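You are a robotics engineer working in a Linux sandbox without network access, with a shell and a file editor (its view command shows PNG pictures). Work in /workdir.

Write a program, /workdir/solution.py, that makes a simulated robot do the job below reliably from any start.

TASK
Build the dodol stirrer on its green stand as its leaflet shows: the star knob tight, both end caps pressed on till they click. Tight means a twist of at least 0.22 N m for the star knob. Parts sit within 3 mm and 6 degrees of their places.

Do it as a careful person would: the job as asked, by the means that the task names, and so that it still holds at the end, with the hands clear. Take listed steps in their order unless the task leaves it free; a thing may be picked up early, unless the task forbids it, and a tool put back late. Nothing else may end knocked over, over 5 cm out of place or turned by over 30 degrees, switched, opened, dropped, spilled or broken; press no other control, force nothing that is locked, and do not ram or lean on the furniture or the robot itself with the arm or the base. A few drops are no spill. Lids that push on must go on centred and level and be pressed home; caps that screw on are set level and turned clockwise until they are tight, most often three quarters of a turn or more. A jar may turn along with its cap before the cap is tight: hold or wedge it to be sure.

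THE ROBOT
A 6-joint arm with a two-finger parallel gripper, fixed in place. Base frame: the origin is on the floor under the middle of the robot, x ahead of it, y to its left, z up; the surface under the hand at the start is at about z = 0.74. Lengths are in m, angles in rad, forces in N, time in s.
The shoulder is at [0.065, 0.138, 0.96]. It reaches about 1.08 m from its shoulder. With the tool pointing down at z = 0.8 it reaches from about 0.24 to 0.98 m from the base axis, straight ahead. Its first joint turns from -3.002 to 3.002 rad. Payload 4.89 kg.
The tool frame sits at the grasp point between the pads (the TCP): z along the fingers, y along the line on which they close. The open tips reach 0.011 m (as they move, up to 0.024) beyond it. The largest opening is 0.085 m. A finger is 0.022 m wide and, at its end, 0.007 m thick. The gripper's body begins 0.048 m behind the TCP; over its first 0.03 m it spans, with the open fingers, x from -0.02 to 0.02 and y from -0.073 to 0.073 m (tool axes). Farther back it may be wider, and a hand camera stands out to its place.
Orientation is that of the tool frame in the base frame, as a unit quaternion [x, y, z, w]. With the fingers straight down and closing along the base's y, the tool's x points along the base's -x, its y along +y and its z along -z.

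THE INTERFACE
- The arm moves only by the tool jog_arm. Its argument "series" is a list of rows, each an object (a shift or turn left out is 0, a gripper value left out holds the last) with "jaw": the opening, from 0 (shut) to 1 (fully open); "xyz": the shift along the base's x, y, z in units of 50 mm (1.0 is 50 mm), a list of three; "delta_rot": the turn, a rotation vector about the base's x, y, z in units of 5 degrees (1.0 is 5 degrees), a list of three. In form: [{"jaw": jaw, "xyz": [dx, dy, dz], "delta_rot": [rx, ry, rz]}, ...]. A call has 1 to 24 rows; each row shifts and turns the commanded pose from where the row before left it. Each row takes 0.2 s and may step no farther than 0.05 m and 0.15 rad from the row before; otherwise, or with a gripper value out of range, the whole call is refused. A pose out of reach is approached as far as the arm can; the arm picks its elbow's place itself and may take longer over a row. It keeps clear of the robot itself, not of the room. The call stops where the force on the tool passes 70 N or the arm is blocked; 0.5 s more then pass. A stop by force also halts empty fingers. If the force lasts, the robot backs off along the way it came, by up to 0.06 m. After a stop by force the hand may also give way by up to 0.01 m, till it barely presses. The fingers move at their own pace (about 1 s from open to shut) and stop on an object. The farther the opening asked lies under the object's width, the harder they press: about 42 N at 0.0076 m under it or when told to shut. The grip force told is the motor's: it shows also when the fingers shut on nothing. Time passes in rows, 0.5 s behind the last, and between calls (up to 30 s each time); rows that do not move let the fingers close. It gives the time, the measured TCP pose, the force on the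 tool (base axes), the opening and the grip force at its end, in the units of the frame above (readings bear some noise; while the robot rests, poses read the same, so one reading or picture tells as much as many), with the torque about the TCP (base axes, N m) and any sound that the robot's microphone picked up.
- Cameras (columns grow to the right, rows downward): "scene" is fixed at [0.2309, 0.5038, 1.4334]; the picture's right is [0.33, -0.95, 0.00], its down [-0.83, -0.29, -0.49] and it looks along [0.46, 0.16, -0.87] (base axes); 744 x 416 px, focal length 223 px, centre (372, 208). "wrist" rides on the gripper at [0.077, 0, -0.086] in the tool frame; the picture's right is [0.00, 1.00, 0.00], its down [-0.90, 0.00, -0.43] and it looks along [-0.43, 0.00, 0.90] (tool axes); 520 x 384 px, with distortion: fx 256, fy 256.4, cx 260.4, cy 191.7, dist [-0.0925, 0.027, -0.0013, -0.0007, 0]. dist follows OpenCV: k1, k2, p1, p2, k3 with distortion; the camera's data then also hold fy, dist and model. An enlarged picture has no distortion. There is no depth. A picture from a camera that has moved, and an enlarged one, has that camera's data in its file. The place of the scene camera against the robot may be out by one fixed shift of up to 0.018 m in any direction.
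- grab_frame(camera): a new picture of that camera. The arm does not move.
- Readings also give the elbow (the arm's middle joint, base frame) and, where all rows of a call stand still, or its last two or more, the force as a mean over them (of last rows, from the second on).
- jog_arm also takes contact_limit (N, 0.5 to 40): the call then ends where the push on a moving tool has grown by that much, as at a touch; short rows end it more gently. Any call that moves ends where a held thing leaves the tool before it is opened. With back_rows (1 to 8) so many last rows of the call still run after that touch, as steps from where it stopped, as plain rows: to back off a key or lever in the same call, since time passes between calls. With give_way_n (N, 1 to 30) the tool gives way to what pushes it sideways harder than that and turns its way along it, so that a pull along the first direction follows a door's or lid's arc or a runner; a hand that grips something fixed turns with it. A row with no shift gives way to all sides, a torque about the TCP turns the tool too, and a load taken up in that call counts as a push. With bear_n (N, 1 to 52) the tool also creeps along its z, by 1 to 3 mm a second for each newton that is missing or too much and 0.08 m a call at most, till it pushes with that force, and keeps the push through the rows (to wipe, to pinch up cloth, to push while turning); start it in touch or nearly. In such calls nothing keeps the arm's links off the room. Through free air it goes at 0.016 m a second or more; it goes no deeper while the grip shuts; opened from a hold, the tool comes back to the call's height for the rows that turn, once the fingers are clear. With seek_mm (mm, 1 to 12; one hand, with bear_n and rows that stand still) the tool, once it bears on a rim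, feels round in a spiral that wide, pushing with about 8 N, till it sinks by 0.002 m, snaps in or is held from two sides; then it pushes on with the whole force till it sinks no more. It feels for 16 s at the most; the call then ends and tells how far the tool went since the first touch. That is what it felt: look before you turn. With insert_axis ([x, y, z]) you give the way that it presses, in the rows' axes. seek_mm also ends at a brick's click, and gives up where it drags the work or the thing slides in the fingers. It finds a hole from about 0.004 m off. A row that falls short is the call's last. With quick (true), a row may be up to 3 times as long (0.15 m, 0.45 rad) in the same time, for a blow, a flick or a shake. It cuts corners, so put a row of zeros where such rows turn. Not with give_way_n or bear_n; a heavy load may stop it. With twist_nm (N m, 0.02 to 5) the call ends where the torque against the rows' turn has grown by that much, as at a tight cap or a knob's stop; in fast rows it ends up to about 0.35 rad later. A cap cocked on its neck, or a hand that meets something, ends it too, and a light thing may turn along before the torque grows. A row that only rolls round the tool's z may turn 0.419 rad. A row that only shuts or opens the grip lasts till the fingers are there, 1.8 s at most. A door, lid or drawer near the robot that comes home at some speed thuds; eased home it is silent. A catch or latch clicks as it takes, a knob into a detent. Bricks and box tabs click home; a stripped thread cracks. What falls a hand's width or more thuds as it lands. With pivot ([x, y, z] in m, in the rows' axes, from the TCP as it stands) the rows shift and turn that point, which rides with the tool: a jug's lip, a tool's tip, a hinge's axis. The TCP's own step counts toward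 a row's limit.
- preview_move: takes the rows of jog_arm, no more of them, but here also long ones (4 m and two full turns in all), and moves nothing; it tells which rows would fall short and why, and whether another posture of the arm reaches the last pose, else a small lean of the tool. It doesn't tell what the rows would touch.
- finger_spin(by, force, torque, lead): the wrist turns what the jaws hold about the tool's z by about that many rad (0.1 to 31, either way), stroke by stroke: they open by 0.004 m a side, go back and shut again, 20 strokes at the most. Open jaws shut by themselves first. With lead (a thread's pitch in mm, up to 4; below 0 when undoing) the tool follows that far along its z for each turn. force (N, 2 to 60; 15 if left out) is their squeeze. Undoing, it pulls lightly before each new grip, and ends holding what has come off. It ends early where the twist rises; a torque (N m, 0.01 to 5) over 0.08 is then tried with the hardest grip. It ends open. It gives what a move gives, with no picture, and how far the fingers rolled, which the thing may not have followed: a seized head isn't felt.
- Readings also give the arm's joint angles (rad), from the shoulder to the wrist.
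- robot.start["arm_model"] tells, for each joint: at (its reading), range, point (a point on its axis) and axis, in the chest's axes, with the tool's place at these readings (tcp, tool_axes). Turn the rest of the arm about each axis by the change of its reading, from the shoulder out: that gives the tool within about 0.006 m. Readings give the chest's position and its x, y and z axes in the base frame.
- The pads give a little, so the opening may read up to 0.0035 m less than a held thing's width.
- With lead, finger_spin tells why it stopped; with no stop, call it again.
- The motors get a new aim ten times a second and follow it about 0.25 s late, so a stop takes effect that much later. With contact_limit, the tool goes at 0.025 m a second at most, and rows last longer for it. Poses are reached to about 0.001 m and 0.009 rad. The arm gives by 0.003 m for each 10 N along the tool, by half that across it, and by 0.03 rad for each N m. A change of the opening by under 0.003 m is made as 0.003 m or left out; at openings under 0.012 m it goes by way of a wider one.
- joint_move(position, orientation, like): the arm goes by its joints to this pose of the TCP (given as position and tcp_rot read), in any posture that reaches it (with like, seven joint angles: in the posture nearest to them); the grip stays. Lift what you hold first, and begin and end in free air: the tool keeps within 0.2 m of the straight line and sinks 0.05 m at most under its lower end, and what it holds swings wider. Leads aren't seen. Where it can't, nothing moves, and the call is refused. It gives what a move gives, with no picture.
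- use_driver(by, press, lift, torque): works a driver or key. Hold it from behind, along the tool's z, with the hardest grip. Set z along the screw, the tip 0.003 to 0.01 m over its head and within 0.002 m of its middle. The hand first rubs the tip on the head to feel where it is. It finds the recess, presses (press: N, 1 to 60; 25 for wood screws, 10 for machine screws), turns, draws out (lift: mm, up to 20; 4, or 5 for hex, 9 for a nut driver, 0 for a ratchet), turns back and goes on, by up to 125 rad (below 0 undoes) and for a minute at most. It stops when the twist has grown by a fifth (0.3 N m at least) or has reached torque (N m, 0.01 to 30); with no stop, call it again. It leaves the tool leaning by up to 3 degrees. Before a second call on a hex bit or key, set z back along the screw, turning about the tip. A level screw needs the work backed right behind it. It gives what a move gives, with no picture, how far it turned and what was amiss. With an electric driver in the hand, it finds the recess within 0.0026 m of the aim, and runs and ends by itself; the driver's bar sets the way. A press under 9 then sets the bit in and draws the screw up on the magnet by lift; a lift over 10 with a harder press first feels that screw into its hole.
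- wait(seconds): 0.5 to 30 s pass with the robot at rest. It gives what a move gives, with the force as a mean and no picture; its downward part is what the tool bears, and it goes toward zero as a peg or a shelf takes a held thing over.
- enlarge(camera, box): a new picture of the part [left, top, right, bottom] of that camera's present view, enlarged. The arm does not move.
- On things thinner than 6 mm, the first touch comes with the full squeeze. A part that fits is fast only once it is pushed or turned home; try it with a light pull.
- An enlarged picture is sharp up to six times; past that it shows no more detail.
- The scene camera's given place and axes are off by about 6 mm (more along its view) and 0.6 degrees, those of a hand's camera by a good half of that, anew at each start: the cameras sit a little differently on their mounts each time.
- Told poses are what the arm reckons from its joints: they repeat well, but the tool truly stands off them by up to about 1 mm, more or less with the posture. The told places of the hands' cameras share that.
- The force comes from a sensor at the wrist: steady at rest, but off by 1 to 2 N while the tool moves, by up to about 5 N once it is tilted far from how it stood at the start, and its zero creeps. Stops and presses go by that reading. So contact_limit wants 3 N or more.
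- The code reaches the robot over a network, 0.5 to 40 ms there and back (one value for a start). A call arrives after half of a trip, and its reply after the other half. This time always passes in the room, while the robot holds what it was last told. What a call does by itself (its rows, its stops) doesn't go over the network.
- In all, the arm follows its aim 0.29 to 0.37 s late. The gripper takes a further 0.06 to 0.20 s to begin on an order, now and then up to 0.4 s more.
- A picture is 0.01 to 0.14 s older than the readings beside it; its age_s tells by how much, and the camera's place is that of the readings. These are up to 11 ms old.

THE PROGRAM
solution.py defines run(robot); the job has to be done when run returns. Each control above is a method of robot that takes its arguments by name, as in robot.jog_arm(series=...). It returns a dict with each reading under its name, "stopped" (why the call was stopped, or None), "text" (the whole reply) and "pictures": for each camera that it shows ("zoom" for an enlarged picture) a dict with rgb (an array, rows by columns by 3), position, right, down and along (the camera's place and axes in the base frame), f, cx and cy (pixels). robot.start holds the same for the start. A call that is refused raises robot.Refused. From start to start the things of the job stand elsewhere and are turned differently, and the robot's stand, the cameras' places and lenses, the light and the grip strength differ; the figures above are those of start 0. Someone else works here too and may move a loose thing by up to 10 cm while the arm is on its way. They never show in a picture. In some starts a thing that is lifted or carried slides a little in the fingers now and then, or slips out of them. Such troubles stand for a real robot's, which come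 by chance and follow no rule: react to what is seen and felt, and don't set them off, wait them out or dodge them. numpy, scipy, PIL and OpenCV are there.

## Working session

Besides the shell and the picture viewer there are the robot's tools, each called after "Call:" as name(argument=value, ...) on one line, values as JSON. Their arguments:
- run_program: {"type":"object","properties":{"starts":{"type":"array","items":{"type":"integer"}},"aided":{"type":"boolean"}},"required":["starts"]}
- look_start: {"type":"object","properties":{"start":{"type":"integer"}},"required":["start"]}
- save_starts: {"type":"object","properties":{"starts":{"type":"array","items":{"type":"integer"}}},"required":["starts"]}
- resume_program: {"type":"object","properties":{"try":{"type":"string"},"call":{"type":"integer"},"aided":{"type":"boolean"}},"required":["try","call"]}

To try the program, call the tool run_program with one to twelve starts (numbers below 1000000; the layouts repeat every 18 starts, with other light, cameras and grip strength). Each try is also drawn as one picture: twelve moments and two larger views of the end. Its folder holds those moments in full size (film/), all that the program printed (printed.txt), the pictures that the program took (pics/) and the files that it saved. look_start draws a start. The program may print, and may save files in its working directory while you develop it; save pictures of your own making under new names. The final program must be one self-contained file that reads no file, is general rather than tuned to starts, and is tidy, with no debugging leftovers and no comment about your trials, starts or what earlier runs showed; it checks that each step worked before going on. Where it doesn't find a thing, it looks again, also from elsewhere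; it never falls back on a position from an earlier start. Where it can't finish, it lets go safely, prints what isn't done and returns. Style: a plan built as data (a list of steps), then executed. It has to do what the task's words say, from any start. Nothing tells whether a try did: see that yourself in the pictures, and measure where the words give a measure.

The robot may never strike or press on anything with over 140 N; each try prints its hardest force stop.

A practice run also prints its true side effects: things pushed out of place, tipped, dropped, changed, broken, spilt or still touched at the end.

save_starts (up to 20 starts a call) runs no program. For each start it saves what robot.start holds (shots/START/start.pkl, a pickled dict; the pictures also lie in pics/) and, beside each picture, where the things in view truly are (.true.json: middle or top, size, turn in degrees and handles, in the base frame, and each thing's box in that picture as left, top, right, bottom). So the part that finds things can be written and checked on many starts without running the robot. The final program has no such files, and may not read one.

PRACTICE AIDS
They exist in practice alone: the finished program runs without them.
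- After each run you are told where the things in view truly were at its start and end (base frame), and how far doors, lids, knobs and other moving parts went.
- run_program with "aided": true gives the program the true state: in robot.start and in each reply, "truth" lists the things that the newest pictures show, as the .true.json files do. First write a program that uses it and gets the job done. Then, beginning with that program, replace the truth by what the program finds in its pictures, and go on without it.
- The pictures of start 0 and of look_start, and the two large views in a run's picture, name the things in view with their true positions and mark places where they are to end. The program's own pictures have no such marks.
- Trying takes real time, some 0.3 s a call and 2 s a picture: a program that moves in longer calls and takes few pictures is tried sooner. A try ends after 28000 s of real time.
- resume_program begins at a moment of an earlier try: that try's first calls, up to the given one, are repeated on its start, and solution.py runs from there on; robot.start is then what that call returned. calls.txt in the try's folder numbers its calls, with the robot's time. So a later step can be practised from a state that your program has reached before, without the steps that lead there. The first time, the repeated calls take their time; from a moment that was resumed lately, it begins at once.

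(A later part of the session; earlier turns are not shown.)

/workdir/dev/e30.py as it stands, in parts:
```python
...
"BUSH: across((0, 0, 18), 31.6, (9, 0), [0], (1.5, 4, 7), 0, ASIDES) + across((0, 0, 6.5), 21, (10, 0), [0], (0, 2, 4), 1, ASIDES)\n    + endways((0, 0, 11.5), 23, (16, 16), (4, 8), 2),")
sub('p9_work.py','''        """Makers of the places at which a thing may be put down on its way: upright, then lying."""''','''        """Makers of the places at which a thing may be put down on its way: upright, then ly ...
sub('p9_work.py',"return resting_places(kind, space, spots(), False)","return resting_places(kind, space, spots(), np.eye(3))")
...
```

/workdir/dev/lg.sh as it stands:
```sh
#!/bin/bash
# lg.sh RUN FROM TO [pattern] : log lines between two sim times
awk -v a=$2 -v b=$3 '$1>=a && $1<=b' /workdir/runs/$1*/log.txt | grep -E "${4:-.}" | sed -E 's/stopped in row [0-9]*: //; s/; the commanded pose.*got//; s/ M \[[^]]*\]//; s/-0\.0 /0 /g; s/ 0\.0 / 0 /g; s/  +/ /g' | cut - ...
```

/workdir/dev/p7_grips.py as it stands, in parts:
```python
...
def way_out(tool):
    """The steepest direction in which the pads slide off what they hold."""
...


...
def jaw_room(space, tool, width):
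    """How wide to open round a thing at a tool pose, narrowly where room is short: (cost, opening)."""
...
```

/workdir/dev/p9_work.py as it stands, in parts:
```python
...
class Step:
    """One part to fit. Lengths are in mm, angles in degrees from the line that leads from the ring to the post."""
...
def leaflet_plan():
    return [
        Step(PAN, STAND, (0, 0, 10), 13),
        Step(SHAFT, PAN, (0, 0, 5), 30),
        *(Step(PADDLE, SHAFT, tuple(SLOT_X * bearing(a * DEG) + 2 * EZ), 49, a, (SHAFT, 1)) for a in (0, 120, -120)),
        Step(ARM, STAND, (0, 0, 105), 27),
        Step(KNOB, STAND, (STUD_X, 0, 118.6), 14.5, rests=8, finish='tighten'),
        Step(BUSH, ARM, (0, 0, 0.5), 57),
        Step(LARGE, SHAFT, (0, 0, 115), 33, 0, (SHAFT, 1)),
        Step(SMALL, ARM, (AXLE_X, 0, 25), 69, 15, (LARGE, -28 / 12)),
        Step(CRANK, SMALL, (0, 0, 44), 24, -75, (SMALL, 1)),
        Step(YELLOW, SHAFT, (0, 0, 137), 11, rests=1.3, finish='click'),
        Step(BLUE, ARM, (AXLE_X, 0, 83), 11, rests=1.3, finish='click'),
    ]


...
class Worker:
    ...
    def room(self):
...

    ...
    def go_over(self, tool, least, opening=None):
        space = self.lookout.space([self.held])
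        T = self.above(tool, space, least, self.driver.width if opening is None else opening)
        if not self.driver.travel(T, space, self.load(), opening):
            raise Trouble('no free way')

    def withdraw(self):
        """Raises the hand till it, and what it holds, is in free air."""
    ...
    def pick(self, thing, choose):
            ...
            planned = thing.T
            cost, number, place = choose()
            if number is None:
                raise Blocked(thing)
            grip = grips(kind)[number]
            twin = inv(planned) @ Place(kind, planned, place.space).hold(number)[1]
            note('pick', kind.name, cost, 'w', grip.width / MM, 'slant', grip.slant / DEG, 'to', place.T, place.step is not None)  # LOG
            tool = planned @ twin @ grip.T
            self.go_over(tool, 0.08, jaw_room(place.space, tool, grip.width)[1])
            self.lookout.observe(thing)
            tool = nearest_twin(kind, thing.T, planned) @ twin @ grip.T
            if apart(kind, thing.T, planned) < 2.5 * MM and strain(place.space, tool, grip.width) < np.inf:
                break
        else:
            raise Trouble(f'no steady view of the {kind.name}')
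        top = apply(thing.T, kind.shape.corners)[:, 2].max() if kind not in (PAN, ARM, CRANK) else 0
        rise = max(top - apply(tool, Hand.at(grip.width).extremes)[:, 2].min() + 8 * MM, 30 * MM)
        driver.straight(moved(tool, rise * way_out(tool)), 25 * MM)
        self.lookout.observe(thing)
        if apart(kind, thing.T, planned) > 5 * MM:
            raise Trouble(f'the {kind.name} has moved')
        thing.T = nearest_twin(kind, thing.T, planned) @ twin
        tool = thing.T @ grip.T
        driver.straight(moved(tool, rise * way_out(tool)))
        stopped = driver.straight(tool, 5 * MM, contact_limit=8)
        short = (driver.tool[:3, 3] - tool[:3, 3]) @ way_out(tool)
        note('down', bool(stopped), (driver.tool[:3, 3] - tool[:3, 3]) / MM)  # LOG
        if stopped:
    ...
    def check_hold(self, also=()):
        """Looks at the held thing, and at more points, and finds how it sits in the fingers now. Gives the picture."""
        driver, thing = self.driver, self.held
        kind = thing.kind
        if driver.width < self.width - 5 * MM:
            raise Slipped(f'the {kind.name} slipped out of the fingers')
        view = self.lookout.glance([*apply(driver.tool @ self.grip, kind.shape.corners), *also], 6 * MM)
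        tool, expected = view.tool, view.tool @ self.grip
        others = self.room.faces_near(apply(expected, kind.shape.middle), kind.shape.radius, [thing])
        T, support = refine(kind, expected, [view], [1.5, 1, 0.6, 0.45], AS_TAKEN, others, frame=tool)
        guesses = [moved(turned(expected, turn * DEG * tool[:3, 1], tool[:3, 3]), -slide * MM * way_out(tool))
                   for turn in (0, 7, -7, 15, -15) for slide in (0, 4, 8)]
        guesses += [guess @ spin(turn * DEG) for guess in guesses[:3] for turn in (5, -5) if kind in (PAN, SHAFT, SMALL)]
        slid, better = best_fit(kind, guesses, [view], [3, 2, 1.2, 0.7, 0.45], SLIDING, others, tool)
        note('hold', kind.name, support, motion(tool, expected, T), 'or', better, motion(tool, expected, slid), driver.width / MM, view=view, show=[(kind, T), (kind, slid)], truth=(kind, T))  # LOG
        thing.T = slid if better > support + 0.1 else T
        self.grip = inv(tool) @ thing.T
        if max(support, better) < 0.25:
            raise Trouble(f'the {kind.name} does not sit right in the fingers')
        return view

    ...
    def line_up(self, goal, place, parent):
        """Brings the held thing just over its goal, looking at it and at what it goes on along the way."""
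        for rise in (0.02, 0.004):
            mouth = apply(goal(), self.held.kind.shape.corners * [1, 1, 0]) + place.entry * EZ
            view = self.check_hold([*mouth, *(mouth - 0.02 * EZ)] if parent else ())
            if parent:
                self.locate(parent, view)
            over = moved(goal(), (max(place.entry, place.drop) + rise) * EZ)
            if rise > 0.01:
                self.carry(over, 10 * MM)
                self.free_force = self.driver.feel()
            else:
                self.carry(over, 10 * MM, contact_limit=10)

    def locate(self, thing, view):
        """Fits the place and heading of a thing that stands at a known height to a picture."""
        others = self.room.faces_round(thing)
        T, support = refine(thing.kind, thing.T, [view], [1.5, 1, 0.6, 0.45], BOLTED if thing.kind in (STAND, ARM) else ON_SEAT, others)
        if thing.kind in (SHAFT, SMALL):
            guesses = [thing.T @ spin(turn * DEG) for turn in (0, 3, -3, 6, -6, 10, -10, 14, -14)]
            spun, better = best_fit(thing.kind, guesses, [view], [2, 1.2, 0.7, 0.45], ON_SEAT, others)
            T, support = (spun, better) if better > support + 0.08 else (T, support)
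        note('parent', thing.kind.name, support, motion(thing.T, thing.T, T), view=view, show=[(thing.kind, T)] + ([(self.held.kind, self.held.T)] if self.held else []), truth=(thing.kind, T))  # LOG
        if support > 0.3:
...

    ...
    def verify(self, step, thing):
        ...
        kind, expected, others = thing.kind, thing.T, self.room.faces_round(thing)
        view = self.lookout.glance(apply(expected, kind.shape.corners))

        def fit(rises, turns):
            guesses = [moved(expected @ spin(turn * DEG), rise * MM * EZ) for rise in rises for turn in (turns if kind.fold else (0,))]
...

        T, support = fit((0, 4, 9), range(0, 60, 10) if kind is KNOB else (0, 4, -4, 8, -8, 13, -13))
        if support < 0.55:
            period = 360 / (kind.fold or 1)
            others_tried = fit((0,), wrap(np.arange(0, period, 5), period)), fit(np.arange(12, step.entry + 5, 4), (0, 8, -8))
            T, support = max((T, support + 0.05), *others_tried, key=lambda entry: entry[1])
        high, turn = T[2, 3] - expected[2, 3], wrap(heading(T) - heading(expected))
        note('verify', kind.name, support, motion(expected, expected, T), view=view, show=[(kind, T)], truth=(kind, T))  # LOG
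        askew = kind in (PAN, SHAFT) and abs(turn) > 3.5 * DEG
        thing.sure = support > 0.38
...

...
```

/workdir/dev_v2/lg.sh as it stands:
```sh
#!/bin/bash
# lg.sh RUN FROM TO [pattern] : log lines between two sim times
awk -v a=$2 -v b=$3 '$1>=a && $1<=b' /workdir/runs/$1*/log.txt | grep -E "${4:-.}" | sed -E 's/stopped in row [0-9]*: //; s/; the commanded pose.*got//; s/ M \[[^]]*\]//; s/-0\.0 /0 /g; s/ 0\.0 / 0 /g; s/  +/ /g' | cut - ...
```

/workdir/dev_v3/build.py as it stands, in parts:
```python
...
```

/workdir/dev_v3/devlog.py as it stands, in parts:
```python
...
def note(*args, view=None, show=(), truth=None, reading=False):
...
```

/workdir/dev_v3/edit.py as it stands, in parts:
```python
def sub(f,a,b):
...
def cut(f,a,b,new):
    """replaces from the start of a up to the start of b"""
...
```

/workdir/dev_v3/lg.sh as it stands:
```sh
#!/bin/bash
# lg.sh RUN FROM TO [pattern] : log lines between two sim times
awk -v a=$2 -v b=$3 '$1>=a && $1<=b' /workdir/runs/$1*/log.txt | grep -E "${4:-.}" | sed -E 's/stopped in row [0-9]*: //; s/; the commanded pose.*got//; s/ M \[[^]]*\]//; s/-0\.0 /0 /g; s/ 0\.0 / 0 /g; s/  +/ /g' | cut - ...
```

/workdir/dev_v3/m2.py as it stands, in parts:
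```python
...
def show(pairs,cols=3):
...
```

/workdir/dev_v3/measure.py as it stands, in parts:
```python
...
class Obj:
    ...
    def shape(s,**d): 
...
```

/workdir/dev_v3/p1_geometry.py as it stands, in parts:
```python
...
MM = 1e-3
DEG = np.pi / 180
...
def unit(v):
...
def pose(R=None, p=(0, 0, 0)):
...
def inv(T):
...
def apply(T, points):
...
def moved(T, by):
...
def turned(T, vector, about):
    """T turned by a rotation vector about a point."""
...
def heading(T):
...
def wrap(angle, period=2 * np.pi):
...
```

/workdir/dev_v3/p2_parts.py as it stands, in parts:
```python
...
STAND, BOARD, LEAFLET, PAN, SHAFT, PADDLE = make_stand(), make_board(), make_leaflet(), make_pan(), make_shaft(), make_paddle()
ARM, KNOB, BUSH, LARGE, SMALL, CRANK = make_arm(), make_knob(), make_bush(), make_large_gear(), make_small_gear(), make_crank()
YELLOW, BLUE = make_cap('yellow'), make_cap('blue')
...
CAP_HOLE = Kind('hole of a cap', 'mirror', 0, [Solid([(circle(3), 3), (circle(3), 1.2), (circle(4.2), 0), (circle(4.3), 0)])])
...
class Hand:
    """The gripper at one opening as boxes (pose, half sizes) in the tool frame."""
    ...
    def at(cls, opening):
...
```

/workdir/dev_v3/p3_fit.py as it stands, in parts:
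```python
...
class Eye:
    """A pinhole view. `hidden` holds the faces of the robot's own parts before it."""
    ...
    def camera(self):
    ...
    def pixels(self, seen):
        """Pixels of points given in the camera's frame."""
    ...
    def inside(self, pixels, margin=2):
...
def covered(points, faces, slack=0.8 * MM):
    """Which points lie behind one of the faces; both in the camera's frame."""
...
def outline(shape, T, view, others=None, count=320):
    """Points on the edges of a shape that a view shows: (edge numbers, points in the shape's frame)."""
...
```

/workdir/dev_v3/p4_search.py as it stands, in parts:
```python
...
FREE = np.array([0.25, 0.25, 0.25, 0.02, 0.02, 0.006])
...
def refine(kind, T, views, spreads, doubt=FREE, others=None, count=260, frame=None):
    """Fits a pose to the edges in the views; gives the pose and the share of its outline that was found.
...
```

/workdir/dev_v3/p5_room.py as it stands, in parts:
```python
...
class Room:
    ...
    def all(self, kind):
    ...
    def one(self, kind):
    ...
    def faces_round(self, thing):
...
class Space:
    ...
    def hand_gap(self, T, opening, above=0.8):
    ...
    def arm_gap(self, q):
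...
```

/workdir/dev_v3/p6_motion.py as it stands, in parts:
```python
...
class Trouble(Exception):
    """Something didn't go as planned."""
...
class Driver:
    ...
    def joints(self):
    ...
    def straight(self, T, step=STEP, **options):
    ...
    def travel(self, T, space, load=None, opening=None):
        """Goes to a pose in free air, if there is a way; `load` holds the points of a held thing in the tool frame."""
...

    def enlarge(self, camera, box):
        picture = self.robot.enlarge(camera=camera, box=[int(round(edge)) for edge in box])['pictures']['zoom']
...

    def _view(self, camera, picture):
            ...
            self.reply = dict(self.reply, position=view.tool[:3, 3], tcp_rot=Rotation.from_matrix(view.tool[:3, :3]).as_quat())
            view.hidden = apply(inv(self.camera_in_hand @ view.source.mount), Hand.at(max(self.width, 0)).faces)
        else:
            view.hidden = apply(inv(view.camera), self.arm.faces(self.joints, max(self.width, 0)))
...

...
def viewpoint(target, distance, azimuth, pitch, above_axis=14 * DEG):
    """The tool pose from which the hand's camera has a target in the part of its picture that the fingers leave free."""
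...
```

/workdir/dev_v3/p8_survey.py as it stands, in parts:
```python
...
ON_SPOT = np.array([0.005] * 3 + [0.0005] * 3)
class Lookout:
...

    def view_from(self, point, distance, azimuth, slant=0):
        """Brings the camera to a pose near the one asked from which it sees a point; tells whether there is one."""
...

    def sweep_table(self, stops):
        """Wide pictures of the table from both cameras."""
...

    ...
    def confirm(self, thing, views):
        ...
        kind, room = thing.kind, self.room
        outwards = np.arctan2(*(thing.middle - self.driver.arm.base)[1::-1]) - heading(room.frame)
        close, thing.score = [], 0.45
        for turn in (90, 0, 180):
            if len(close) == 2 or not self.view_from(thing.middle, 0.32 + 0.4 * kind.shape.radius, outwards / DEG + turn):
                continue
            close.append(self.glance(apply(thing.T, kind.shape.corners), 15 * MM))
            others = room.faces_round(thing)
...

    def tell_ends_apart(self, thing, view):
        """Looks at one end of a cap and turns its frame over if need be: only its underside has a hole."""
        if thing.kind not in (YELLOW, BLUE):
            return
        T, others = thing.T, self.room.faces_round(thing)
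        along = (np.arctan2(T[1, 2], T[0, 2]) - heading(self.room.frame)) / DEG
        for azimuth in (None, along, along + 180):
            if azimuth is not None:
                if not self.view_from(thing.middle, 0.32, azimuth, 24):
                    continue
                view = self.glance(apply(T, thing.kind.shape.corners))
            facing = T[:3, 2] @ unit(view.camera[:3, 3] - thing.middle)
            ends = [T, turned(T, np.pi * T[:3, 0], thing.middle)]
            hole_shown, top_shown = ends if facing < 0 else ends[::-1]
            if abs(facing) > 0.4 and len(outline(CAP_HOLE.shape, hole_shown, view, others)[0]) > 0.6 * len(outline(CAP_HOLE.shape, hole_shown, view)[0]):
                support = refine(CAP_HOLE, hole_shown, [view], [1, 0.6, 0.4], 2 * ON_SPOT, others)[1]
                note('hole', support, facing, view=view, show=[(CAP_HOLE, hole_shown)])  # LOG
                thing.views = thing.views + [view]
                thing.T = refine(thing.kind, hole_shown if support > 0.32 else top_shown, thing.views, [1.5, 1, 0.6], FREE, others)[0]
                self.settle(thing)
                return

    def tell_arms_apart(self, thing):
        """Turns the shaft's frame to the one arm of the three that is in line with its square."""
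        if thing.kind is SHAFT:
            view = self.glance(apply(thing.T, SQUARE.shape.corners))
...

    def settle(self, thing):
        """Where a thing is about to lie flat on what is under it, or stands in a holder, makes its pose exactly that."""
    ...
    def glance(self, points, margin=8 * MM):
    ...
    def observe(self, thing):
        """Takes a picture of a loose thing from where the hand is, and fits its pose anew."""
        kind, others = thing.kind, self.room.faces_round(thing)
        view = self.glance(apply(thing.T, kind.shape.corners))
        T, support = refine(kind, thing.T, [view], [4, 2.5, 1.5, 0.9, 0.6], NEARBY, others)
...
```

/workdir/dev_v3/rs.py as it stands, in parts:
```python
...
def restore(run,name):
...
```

```bash
cd /workdir/dev; cat > e32.py <<'E'
from edit import *
sub('p6_motion.py','''            view.hidden = apply(inv(self.camera_in_hand @ view.source.mount), Hand.at(max(self.width, 0)).faces)
''','''            view.hidden = self.hand_in_view()
''')
sub('p6_motion.py','''    def enlarge(self, camera, box):''','''    def hand_in_view(self):
        """The gripper's faces in the frame of the hand's camera."""
        return apply(inv(self.camera_in_hand @ self.cameras['wrist'].mount), Hand.at(max(self.width, 0)).faces)

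    def enlarge(self, camera, box):''')
cut('p8_survey.py','    def view_from(','    def sweep_table(','''    def in_sight(self, thing, tool=None):
        """The share of a thing's outline that the hand's camera shows from a tool pose."""
        eye = self.driver.eye('wrist', tool)
        wide = Eye(eye.told, 4 * eye.f, 9000, 9000, source=eye.source)
        points = apply(inv(eye.camera) @ thing.T, outline(thing.kind.shape, thing.T, wide, count=60)[1])
        faces = np.r_[self.driver.hand_in_view(), apply(inv(eye.camera), self.room.faces_round(thing))]
        return (eye.inside(eye.pixels(points)) & ~covered(points, faces)).sum() / max(len(points), 1)

    def view_from(self, point, distance, azimuth, slant=0, suits=lambda tool: True):
        """Brings the camera to a pose near the one asked from which it sees a point; tells whether there is one."""
        space, arm = self.space(), self.driver.arm
        changes = itertools.product((1, 0.85, 1.2), (0, 12, 24, 36, -12), (0, 20, -20, 40, -40, 70, -70))
        for scale, pitch, turn in sorted(changes, key=lambda c: 100 * abs(1 - c[0]) + abs(c[1]) + 0.5 * abs(c[2])):
            T = viewpoint(point, scale * distance, heading(self.room.frame) + (azimuth + turn) * DEG, (slant + pitch) * DEG)
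            q = arm.joints(T)
            if q is not None and min(space.arm_gap(q), space.hand_gap(T, self.driver.width, 15)) >= 12:
                if suits(T) and self.driver.travel(T, space):
                    return True
        return False

    def view_of(self, thing, sides=(90, 0, 180)):
        """Brings the camera to where it sees a thing well, from one of some sides; gives the side."""
        outwards = (np.arctan2(*(thing.middle - self.driver.arm.base)[1::-1]) - heading(self.room.frame)) / DEG
        for share, side in itertools.product((0.75, 0.5, 0), sides):
            if self.view_from(thing.middle, 0.32 + 0.5 * thing.kind.shape.radius, outwards + side, 0,
                              lambda tool: self.in_sight(thing, tool) >= share):
                return side
        return None

''')
sub('p8_survey.py','''        outwards = np.arctan2(*(thing.middle - self.driver.arm.base)[1::-1]) - heading(room.frame)
        close, thing.score = [], 0.45
        for turn in (90, 0, 180):
            if len(close) == 2 or not self.view_from(thing.middle, 0.32 + 0.4 * kind.shape.radius, outwards / DEG + turn):
                continue
''','''        close, sides, thing.score = [], [90, 0, 180], 0.45
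        while len(close) < 2 and (side := self.view_of(thing, sides)) is not None:
            sides.remove(side)
''')
cut('p8_survey.py','    def tell_ends_apart(','    def tell_arms_apart(','''    def tell_ends_apart(self, thing, view):
        """Looks at the ends of a cap and turns its frame over if need be: only its underside has a hole."""
        if thing.kind not in (YELLOW, BLUE):
            return
        T, others = thing.T, self.room.faces_round(thing)
        ends, right = [T, turned(T, np.pi * T[:3, 0], thing.middle)], 0.0
        along = (np.arctan2(T[1, 2], T[0, 2]) - heading(self.room.frame)) / DEG
        for azimuth in (None, along, along + 180):
            if abs(right) > 0.3:
                break
            if azimuth is not None:
                if not self.view_from(thing.middle, 0.32, azimuth, 24):
                    continue
                view = self.glance(apply(T, thing.kind.shape.corners))
            facing = T[:3, 2] @ unit(view.camera[:3, 3] - thing.middle)
            hole = ends[int(facing > 0)]
            if abs(facing) > 0.35 and len(outline(CAP_HOLE.shape, hole, view, others)[0]) > 0.6 * len(outline(CAP_HOLE.shape, hole, view)[0]):
                support = refine(CAP_HOLE, hole, [view], [1, 0.6, 0.4], 2 * ON_SPOT, others)[1]
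                note('hole', support, facing, view=view, show=[(CAP_HOLE, hole)])  # LOG
                right -= np.sign(facing) * (support - 0.45)
                thing.views = thing.views + [view]
        thing.T = refine(thing.kind, ends[int(right < 0)], thing.views, [1.5, 1, 0.6], FREE, others)[0]
        self.settle(thing)

''')
sub('p8_survey.py','''        """Takes a picture of a loose thing from where the hand is, and fits its pose anew."""
        kind, others = thing.kind, self.room.faces_round(thing)
''','''        """Takes a picture of a loose thing, from where the hand is if it shows there, and fits its pose anew."""
        kind, others = thing.kind, self.room.faces_round(thing)
        if self.in_sight(thing) < 0.45:
            self.view_of(thing)
''')
sub('p9_work.py','''            self.go_over(tool, 0.08, jaw_room(place.space, tool, grip.width)[1])
            self.lookout.observe(thing)
''','''            over = self.go_over(tool, 0.08, jaw_room(place.space, tool, grip.width)[1])
            self.lookout.observe(thing)
''')
sub('p9_work.py','''        driver.straight(moved(tool, rise * way_out(tool)), 25 * MM)
        self.lookout.observe(thing)
''','''        if np.linalg.norm((driver.tool - over)[:3, 3]) > 5 * MM:
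            self.go_over(tool, 0.08)
        driver.straight(moved(tool, rise * way_out(tool)), 25 * MM)
        if self.lookout.in_sight(thing) > 0.5:
            self.lookout.observe(thing)
''')
sub('p9_work.py','''            raise Trouble('no free way')
''','''            raise Trouble('no free way')
        return T
''')
sub('p9_work.py','''for turn in (5, -5) if kind in (PAN, SHAFT, SMALL)]''','''for turn in (5, -5) if kind in (SHAFT, SMALL)]''')
sub('p9_work.py','''                self.locate(parent, view)
''','''                self.locate(parent, view, place.step and place.step.follows)
''')
sub('p9_work.py','''    def locate(self, thing, view):
        """Fits the place and heading of a thing that stands at a known height to a picture."""''','''    def locate(self, thing, view, turning=False):
        """Fits the place and heading of a thing that stands at a known height, and may be free to turn, to a picture."""''')
sub('p9_work.py','''        if thing.kind in (SHAFT, SMALL):
            guesses = [thing.T @''','''        if turning and thing.kind is not ARM:
            guesses = [thing.T @''')
sub('p9_work.py','''        view = self.lookout.glance(apply(expected, kind.shape.corners))

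        def fit''','''        if kind is PAN:
            self.lookout.view_of(thing)
        view = self.lookout.glance(apply(expected, kind.shape.corners))

        def fit''')
sub('p9_work.py','''        if support < 0.55:
            period = 360 / (kind.fold or 1)
            others_tried = fit((0,), wrap(np.arange(0, period, 5), period)), fit(np.arange(12, step.entry + 5, 4), (0, 8, -8))
            T, support = max((T, support + 0.05), *others_tried, key=lambda entry: entry[1])''','''        if support < 0.55 or kind is PAN:
            period = 360 / (kind.fold or 1)
            further = fit((0,), wrap(np.arange(0, period, 3), period)), fit(np.arange(12, step.entry + 5, 4), (0, 8, -8))
            T, support = max((T, support + 0.04), *further, key=lambda entry: entry[1])''')
sub('p9_work.py',"abs(turn) > 3.5 * DEG","abs(turn) > 3 * DEG")
sub('p9_work.py',"Step(YELLOW, SHAFT, (0, 0, 137), 11,","Step(YELLOW, LARGE, (0, 0, 22), 11,")
E
python e32.py; python build.py; cat > t24.py <<'E'
from rs import *
for run,n in (('013_start32',24),('013_start32',28),('013_start19',20),('013_start19',21),('013_start34',26),('013_start34',29),('013_start34',30),('013_start18',173),('013_start18',174),('013_start30',83),('013_start30',84)):
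    w=restore(run,n); k,T=w.show[0]; th=min(w.room.all(k),key=lambda t:np.linalg.norm(t.T[:3,3]-T[:3,3])); t0=time.time()
    print(run,n,k.name,round(w.lookout.in_sight(th),2),round(time.time()-t0,3))
E
python t24.py; ./lg.sh 013_start35 100 945 | grep -vE "now|observe|hold|confirm|down|shut" | cut -c1-130
```

```text
013_start32 24 blue end cap 0.09 0.008
013_start32 28 blue end cap 0.16 0.002
013_start19 20 pan 0.69 0.007
013_start19 21 pan 0.24 0.002
013_start34 26 yellow end cap 1.0 0.002
013_start34 29 yellow end cap 1.0 0.002
013_start34 30 yellow end cap 1.0 0.002
013_start18 173 paddle shaft 1.0 0.002
013_start18 174 paddle shaft 1.0 0.002
013_start30 83 paddle 1.0 0.007
013_start30 84 paddle 0.94 0.002
 124 found star knob 0.34 <230.2 207.0 -0.8 h44.0 t8.0>
 132 stock 17 missing [] mount [0.13 -0.23 -0.31] [0.79 2.8 0.57] walls 577.5 350.5
 132 pick small gear 0.46 w 14.1 slant 0 to <-78.0 -275.0 0 h45.1 t0.0> False
 151 lower True [-0.36 -0.38 -0.32] F [-0.4 0.2 -0.5] w 13.9
 154 pick pan 0.28 w 10.0 slant 0 to <0 0 10.0 h0.0 t0.0> True
 166 parent stand 0 (0.0 0 0 | 0 0 -0.0) #28
 170 parent stand 0 (0.0 0 0 | 0 0 -0.0) #30
 173 lower True [0.18 0.51 6.8] F [-2.0 -0.5 -4.1] w 9.9
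 178 work 6 None [-0.25 -0.22 4.6] F [-4.8 -3.9 -0.5] w 9.9
 186 work 8 None [-0.88 -1.2 0.59] F [-0.2 -0.7 1.6] w 9.9
 194 verify pan 0.71 (-0.4 -1.2 -0.2 | -0.2 0.5 1.8) ERR -0 0 -0 y-1 t1 #31
 194 parent pan 0.67 (-0.3 -1.2 0 | 0 0 0.2) ERR -1 -0 -0 y-1 t0 #32
 194 pick paddle shaft 2.2 w 12.0 slant 30.0 to <-0.3 -1.3 15.0 h0.0 t0.0> True
 211 parent pan 0.69 (0.4 -0.7 0 | 0 0 0.8) ERR -0 -1 -0 y-0 t0 #37
 214 parent pan 0.69 (0.1 0.4 0 | 0 0.0 0.2) ERR -0 -0 -0 y-0 t0 #39
 219 lower False [0.57 0.4 0.52] F [-0.4 1.0 1.7] w 12.1
 226 verify paddle shaft 0.67 (0.1 0.6 1.4 | 0.2 0.1 -0.5) ERR -1 -0 1 y-1 t0 #40
 226 parent paddle shaft 0.64 (-0.2 1.1 0 | 0 0 -0.0) ERR -1 1 -0 y-1 t0 #41
 226 pick paddle 5.3 w 50.0 slant 60.0 to <260.2 30.4 10.0 h0.0 t0.0> False
 244 parent parts board 0.74 (-0.5 -0.5 0 | 0 0 0.1) #46
 247 parent parts board 0.78 (-0.1 -0.1 0 | 0 0 -0.1) #48
 252 lower False [0.17 -0.36 6.5] F [1.1 -0.3 -0.2] w 49.9
 255 pick paddle 0.69 w 16.0 slant 0 to <48.1 -0.8 17.0 h-0.5 t0.0> True
 269 parent paddle shaft 0.56 (0.2 0.5 0 | 0 0.0 0.3) ERR -1 1 -0 y-0 t0 #54
 272 parent paddle shaft 0.52 (0.4 0.3 0 | 0 0 -0.7) ERR -0 1 -0 y-1 t0 #56
 278 lower False [1.1 -0.27 -0.28] F [-0.1 -0.1 2.9] w 16.1
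 284 verify paddle 0.85 (0 0 -0.7 | 0.3 0 -0.3) ERR 0 1 -1 y-0 t0 #57
 284 parent paddle 0.81 (-0.4 -0.3 0 | 0 0 -0.0) ERR -0 1 -0 y-0 t0 #58
 284 pick paddle 10.0 w 50.0 slant 127.5 to <-247.5 -273.5 2.4 h-44.9 t83.6> False
 308 lower False [0.056 0.18 0.77] F [1.9 1.7 4.3] w 50.5
 314 pick paddle 7.4 w 50.0 slant 60.0 to <259.6 29.8 10.0 h0.0 t0.0> False
 330 parent parts board 0.69 (0 -0.9 0 | 0 0 0.0) #69
 332 parent parts board 0.8 (-0.2 0.2 0 | 0 0 -0.4) #71
 337 lower False [-0.11 -0.13 7.4] F [1.5 0.3 -0.7] w 49.9
 340 pick paddle 0.79 w 16.0 slant 0 to <-22.7 42.4 17.0 h119.2 t0.0> True
 356 parent paddle shaft 0.57 (-1.1 -0.5 0 | 0 0 0.1) ERR -1 0 -0 y0 t0 #77
 359 parent paddle shaft 0.64 (-0.1 -0.3 0 | 0 0 -0.1) ERR -1 -0 -0 y0 t0 #79
 365 lower False [0.34 0.44 0.061] F [-0.2 0.4 3.5] w 16.1
 370 verify paddle 0.82 (0 0 -0.4 | 0.3 -0.1 -0.4) ERR -1 0 -0 y-0 t0 #80
 370 parent paddle 0.79 (-0.4 -0.3 0 | 0 0 0.0) ERR -1 0 -0 y-0 t0 #81
 370 pick paddle 10.4 w 16.0 slant 90.0 to <-247.5 -273.5 2.4 h-44.9 t83.6> False
 390 lower False [-0.32 -0.68 0.095] F [-0.2 -0.9 4.0] w 16.1
 396 pick paddle 7.3 w 50.0 slant 60.0 to <259.7 29.7 10.0 h-0.4 t0.0> False
 412 parent parts board 0.74 (-0.2 0.2 0 | 0 0 0.0) #92
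 415 parent parts board 0.83 (-0.2 0.3 0 | 0 0.0 -0.3) #94
 421 lower False [1.2 0.39 6.9] F [2.1 0 -0.9] w 49.9
 424 pick paddle 0.65 w 16.0 slant 0 to <-25.1 -41.5 17.0 h-120.8 t0.0> True
 438 parent paddle shaft 0.69 (0.7 0.8 0 | 0 0 0.0) ERR -0 1 -0 y0 t0 #100
 441 parent paddle shaft 0.7 (0.0 0.2 0 | 0 0 -0.1) ERR -0 1 -0 y0 t0 #102
 447 lower False [-0.35 0.055 -0.37] F [-1.0 -1.1 4.1] w 16.1
 453 verify paddle 0.85 (0.1 0.2 -0.8 | -0.1 0.1 -0.1) ERR -1 1 -1 y-0 t0 #103
 453 parent paddle 0.81 (0.6 0.4 0 | 0 0.0 0.0) ERR -1 1 -0 y-0 t0 #104
 453 pick gear arm 0.65 w 44.0 slant 0 to <0 0 105.0 h0.0 t0.0> True
 468 parent stand 0.81 (-0.1 0.2 0 | 0 0.0 -0.0) #109
 471 parent stand 0.77 (0.1 -0.7 0 | 0 0 -0.0) #111
 476 lower True [-0.18 0.11 -0.0] F [-1.5 -1.4 -2.9] w 44.0
 480 verify gear arm 0.74 (-0.4 0.4 0.7 | 0 0.1 -0.2) ERR -1 -1 1 y-0 t0 #112
 480 parent gear arm 0.72 (-0.4 0.4 0 | 0 0.0 0.0) ERR -1 -1 -0 y-0 t0 #113
 480 pick star knob 3.8 w 39.0 slant 37.5 to <-207.0 -254.0 0 h45.1 t0.0> False
 502 lower False [-0.56 0.43 0.76] F [0.9 -1.1 3.4] w 33.5
 509 pick star knob 0.24 w 39.0 slant 0 to <142.0 0 118.6 h0.0 t0.0> True
 522 parent stand 0.7 (0.2 1.0 0 | 0 0 0.0) #124
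 525 parent stand 0.84 (0 0.2 0 | 0 0 0.0) #126
 528 lower True [0.034 0.24 8.2] F [-0.4 0.5 -0.1] w 38.7
 536 back 0.88 None -2.7 F [-1.4 -2.2 3.9] w 38.7
 546 forth -0.43 None 2.7 F [-3.7 -4.0 3.0] w 38.7
 552 pull 6.6 -0.42
 558 verify star knob 0.88 (0.6 -0.4 0.1 | 0.2 0.2 50.2) ERR 0 1 1 y-30 t0 #127
 558 parent star knob 0.87 (0.1 -0.9 0 | 0 0 0.1) ERR 1 0 1 y-30 t0 #128
 630 spin -2.2 None F [-0.5 0.5 -0.2] w 53.6
 696 spin -4.8 None F [-0.4 0 0.0] w 52.7
 720 spin -5.4 the twist at the wrist rose to the torque asked for F [-1.2 0 -0.2] w 52.4
 723 verify star knob 0.79 (-0.6 -0.4 0.6 | 0 -0.3 53.6) ERR -1 1 1 y29 t0 #129
 723 parent star knob 0.79 (-0.6 0.4 0 | 0 0 0.3) ERR -1 1 0 y30 t0 #130
 723 pick brass bush 0.64 w 31.6 slant 0 to <-0.6 -0.9 105.5 h0.0 t0.0> True
 736 parent gear arm 0.67 (0 1.6 0 | 0 0.0 -0.0) ERR -1 1 -0 y-0 t0 #135
 738 parent gear arm 0.63 (-0.2 0.2 0 | 0 0 -0.0) ERR -1 1 -0 y-0 t0 #137
 745 lower False [0.48 -0.5 0.62] F [-0.4 -0.1 3.6] w 31.9
 753 verify brass bush 0.92 (0.2 -0.4 1.2 | 0.3 0.1 -0.1) ERR -1 1 1 y0 t0 #138
 753 parent brass bush 0.88 (0.5 -0.2 0 | 0 0 -0.1) ERR -0 1 -0 y0 t0 #139
 753 pick large gear 0.85 w 26.9 slant 0 to <0 0 130.0 h-0.8 t0.0> True
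 768 parent paddle shaft 0.42 (0.1 0 0 | 0 0.0 0.2) ERR -0 1 -0 y-1 t0 #144
 771 parent paddle shaft 0.12 (-0.1 0 0.0 | 0 0 13.4) ERR -1 4 -0 y13 t0 #146
 776 lower False [-0.26 -1.3 0.16] F [-1.9 -0.2 2.1] w 26.7
 776 home -0.59
 783 verify large gear 0.71 (-0.1 -1.2 0.5 | -0.2 0.3 -0.0) ERR -1 0 0 y0 t-1 #147
 783 parent large gear 0.69 (-0.2 -1.3 0 | 0 0 -0.0) ERR -1 -0 -0 y0 t-1 #148
 783 pick small gear 0.65 w 24.0 slant 0 to <60.2 0.7 130.0 h16.6 t0.0> True
 796 parent gear arm 0.59 (-0.2 -0.3 0 | 0 0 -0.0) ERR -1 1 -0 y-0 t0 #153
 799 parent gear arm 0.54 (-0.3 0 0 | 0 0 -0.0) ERR -2 1 -0 y-0 t0 #155
 806 lower False [0.13 -0.38 -0.21] F [-0.7 -0.1 3.4] w 23.9
 806 home 1.6
 812 verify small gear 0.8 (0.1 -0.3 -0.7 | -0.3 0.1 -1.8) ERR -1 1 -1 y1 t0 #156
 812 parent small gear 0.79 (0.1 -0.5 0 | 0 0 -0.3) ERR -1 0 -0 y0 t0 #157
 812 pick crank 1.3 w 26.9 slant 0 to <59.9 0 174.0 h-75.5 t0.0> True
 829 parent small gear 0.62 (1.4 -0.9 0 | 0 0.0 -0.3) ERR 1 -0 -0 y0 t0 #162
 832 parent small gear 0.66 (0 -0.6 0 | 0 0.0 0.1) ERR 1 -1 -0 y0 t0 #164
 836 lower False [0.62 0 0.043] F [0.1 0.1 2.9] w 26.7
 836 home -0.71
 840 verify crank 0.73 (-0.3 -0.6 1.6 | -0.1 1.1 0.3) ERR 0 0 2 y-0 t-4 #165
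 840 parent crank 0.64 (0.7 -0.6 0 | 0 0 0.0) ERR 0 -0 1 y-0 t-5 #166
 840 pick yellow end cap 0.82 w 18.0 slant 0 to <0.1 0 152.0 h0.0 t0.0> True
 858 parent paddle shaft 0.44 (-0.3 0 0 | 0 0 0.5) ERR -0 1 -0 y1 t0 #171
 861 parent paddle shaft 0.5 (0.4 0 0 | 0 0.0 0.1) ERR 0 1 -0 y1 t0 #173
 864 lower False [-0.017 0.27 1.7] F [-0.1 -0.5 3.4] w 18.0
 872 verify yellow end cap 0.91 (-0.4 -0.2 0.4 | 0.1 -0.1 0.2) ERR -1 1 -0 y-0 t0 #174
 872 parent yellow end cap 0.9 (-0.4 -0.1 0 | 0 0 0.1) ERR -1 1 -1 y-0 t0 #175
 879 SOUND snap
 879 press 18 [0.045 0.37 -2.1] [snap] F [-1.9 -1.9 18.2] w 0.0
 885 pick blue end cap 4.3 w 18.0 slant 30.0 to <59.6 0.4 188.0 h0.0 t0.0> True
 909 parent gear arm 0.39 (-0.1 -0.2 0 | 0 0 0.0) ERR -2 0 -0 y-0 t0 #180
 912 parent gear arm 0.44 (0.4 0 0 | 0 0.0 0.0) ERR -1 0 -0 y-0 t0 #182
 915 lower True [-0.3 -0.34 7.0] F [0.4 0 -0.8] w 17.7
 916 parent gear arm 0.52 (-0.2 0.1 0 | 0 0 -0.0) ERR -1 1 -0 y-0 t0 #184
 919 parent gear arm 0.43 (0.2 0 0 | 0 0 -0.0) ERR -1 1 -0 y-0 t0 #186
 922 lower True [-0.34 -0.59 2.8] F [0.1 0 0.7] w 17.7
 925 verify blue end cap 0.92 (-0.1 -0.4 0.7 | 0 -0.1 0.1) ERR -1 0 -0 y0 t-1 #187
 925 parent blue end cap 0.87 (-0.3 0.2 0 | 0 0 0.1) ERR -1 1 -1 y0 t-1 #188
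 933 press 18 [-0.2 -0.035 -1.4] [] F [-1.9 -1.5 18.2] w 0.0
 935 SOUND snap
 935 press 27 [-0.5 -0.54 -2.6] [snap] F [-2.4 -3.0 26.7] w 0.0
 941 END
```

```bash
cd /workdir/dev; cat m8.py; python m8.py 013_start34 013_start35 013_start30 2>&1 | cut -c1-150; ./lg.sh 013_start34 700 1110 "crank|spin|pull|press|lower|home"
```

```text
from rs import *
w=restore('012_start41','end')
for t in w.D['truth']:
    if 'centre' in t:
        c=apply(inv(w.room.frame),t['centre'])/MM
        print(t['name'],c.round(1),np.array(t['size'])*1000,'yaw',round(t['yaw']-heading(w.room.frame)/DEG),t.get('tilt'))
for k in KINDS.values(): print(k.name,(np.ptp(k.shape.corners,axis=0)/MM).round(1),end='; ')
stirrer pan [-0.6  1.2 46. ] [207. 269.  72.] yaw 177 0
paddle shaft [14.4  0.1 88. ] [121. 139. 146.] yaw -1 0
stirrer paddle [-23.4  42.3  49. ] [50. 16. 64.] yaw -60 0
stirrer paddle [-24.8 -39.7  49. ] [50. 16. 64.] yaw 239 0
stirrer paddle [47.4 -0.  49. ] [50. 16. 64.] yaw 179 0
gear arm [ 78.4  -0.2 151. ] [206.  44.  92.] yaw 0 0
brass bush [ -0.6   0.2 117. ] [31. 31. 23.] yaw 240 0
large gear [ -0.6   0.2 141. ] [89. 89. 22.] yaw 270 0
small gear [ 6.04e+01 -1.00e-01  1.59e+02] [41. 41. 58.] yaw -75 0
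crank [ 67.3 -25.1 198. ] [78. 27. 48.] yaw -75 0
star knob [141.4  -0.5 132. ] [39. 34. 27.] yaw 83 0
yellow end cap [ -0.6   0.2 160. ] [18. 18. 16.] yaw -40 0
blue end cap [ 6.04e+01 -1.00e-01  1.96e+02] [18. 18. 16.] yaw 189 0
stirrer leaflet [-14.5 234.3 133. ] [420. 193. 265.] yaw 0 0
stirrer parts board [344.3 -21.4  29. ] [250. 360.  58.] yaw 0 0
stand [290.  200.  131.2]; parts board [250. 360.  58.]; leaflet [424.  196.4 265.6]; pan [208.2 269.   72. ]; paddle shaft [120.6 139.3 146. ]; paddl
 758 spin -0.95 None F [0.4 -0.3 -0.3] w 57.7
 828 spin -1.3 None F [-0.1 0.1 -0.2] w 57.3
 851 spin -1.4 the twist at the wrist rose to the torque asked for F [-0.2 -0.3 0.1] w 57.3
 878 lower False [0.21 -0.057 0.31] F [0.0 -0.7 3.6] w 31.3
 909 lower False [0.054 0.15 0.11] F [-0.2 -1.0 3.8] w 26.7
 909 home 0.88
 980 lower False [0.34 0.35 0.12] F [0.0 -0.4 3.2] w 23.9
 980 home -1.8
 987 pick crank 2.7 w 26.9 slant 0 to <60.1 0.9 174.0 h-74.7 t0.0> True
 990 observe crank 0.87 0.83 0.75 #197
 992 observe crank 0.88 0.84 0.92 #198
 998 hold crank 0.7 (-0.7 0.3 -0.1 | -0.1 -0.2 0.2) or 0.74 (0.3 0.3 -1.5 | -0.1 -0.3 0.3) 26.7 ERR -1 1 -0 y0 t0 #199
1006 hold crank 0.64 (0 0.1 0 | 0 0.1 0.1) or 0.65 (0.1 0.1 -0.4 | -0.1 0.5 0.1) 26.7 ERR 1 -1 -1 y0 t0 #200
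1009 hold crank 0.65 (0 0 0 | 0 0.1 0.0) or 0.67 (0.1 0 -0.6 | -0.1 1.0 0.0) 26.7 ERR 0 -1 -1 y0 t0 #202
1013 lower False [0.091 0.38 -0.24] F [0.0 0 3.1] w 26.7
1013 home 0.28
1018 verify crank 0.64 (0.1 0.1 1.9 | 0.2 1.0 0.3) ERR 0 1 2 y1 t-4 #204
1018 parent crank 0.56 (1.2 0.1 0 | 0 0.0 -0.0) ERR 1 0 1 y1 t-5 #205
1042 lower False [0.21 -0.15 1.7] F [0.5 -0.6 4.6] w 17.7
1058 press 18 [0.5 0.37 -2.8] [snap] F [-0.6 -1.8 18.4] w 0.0
1086 lower True [-0.21 -0.77 3.1] F [0.7 -0.1 2.3] w 17.7
1097 press 18 [0.23 0.29 -1.7] [] F [-0.5 -1.6 17.0] w 0.0
1099 press 27 [0.43 0.39 -2.0] [] F [-1.5 -2.2 26.1] w 0.0
1100 press 36 [-0.17 0.19 -3.2] [snap] F [-3.2 -3.0 36.7] w 0.0
```

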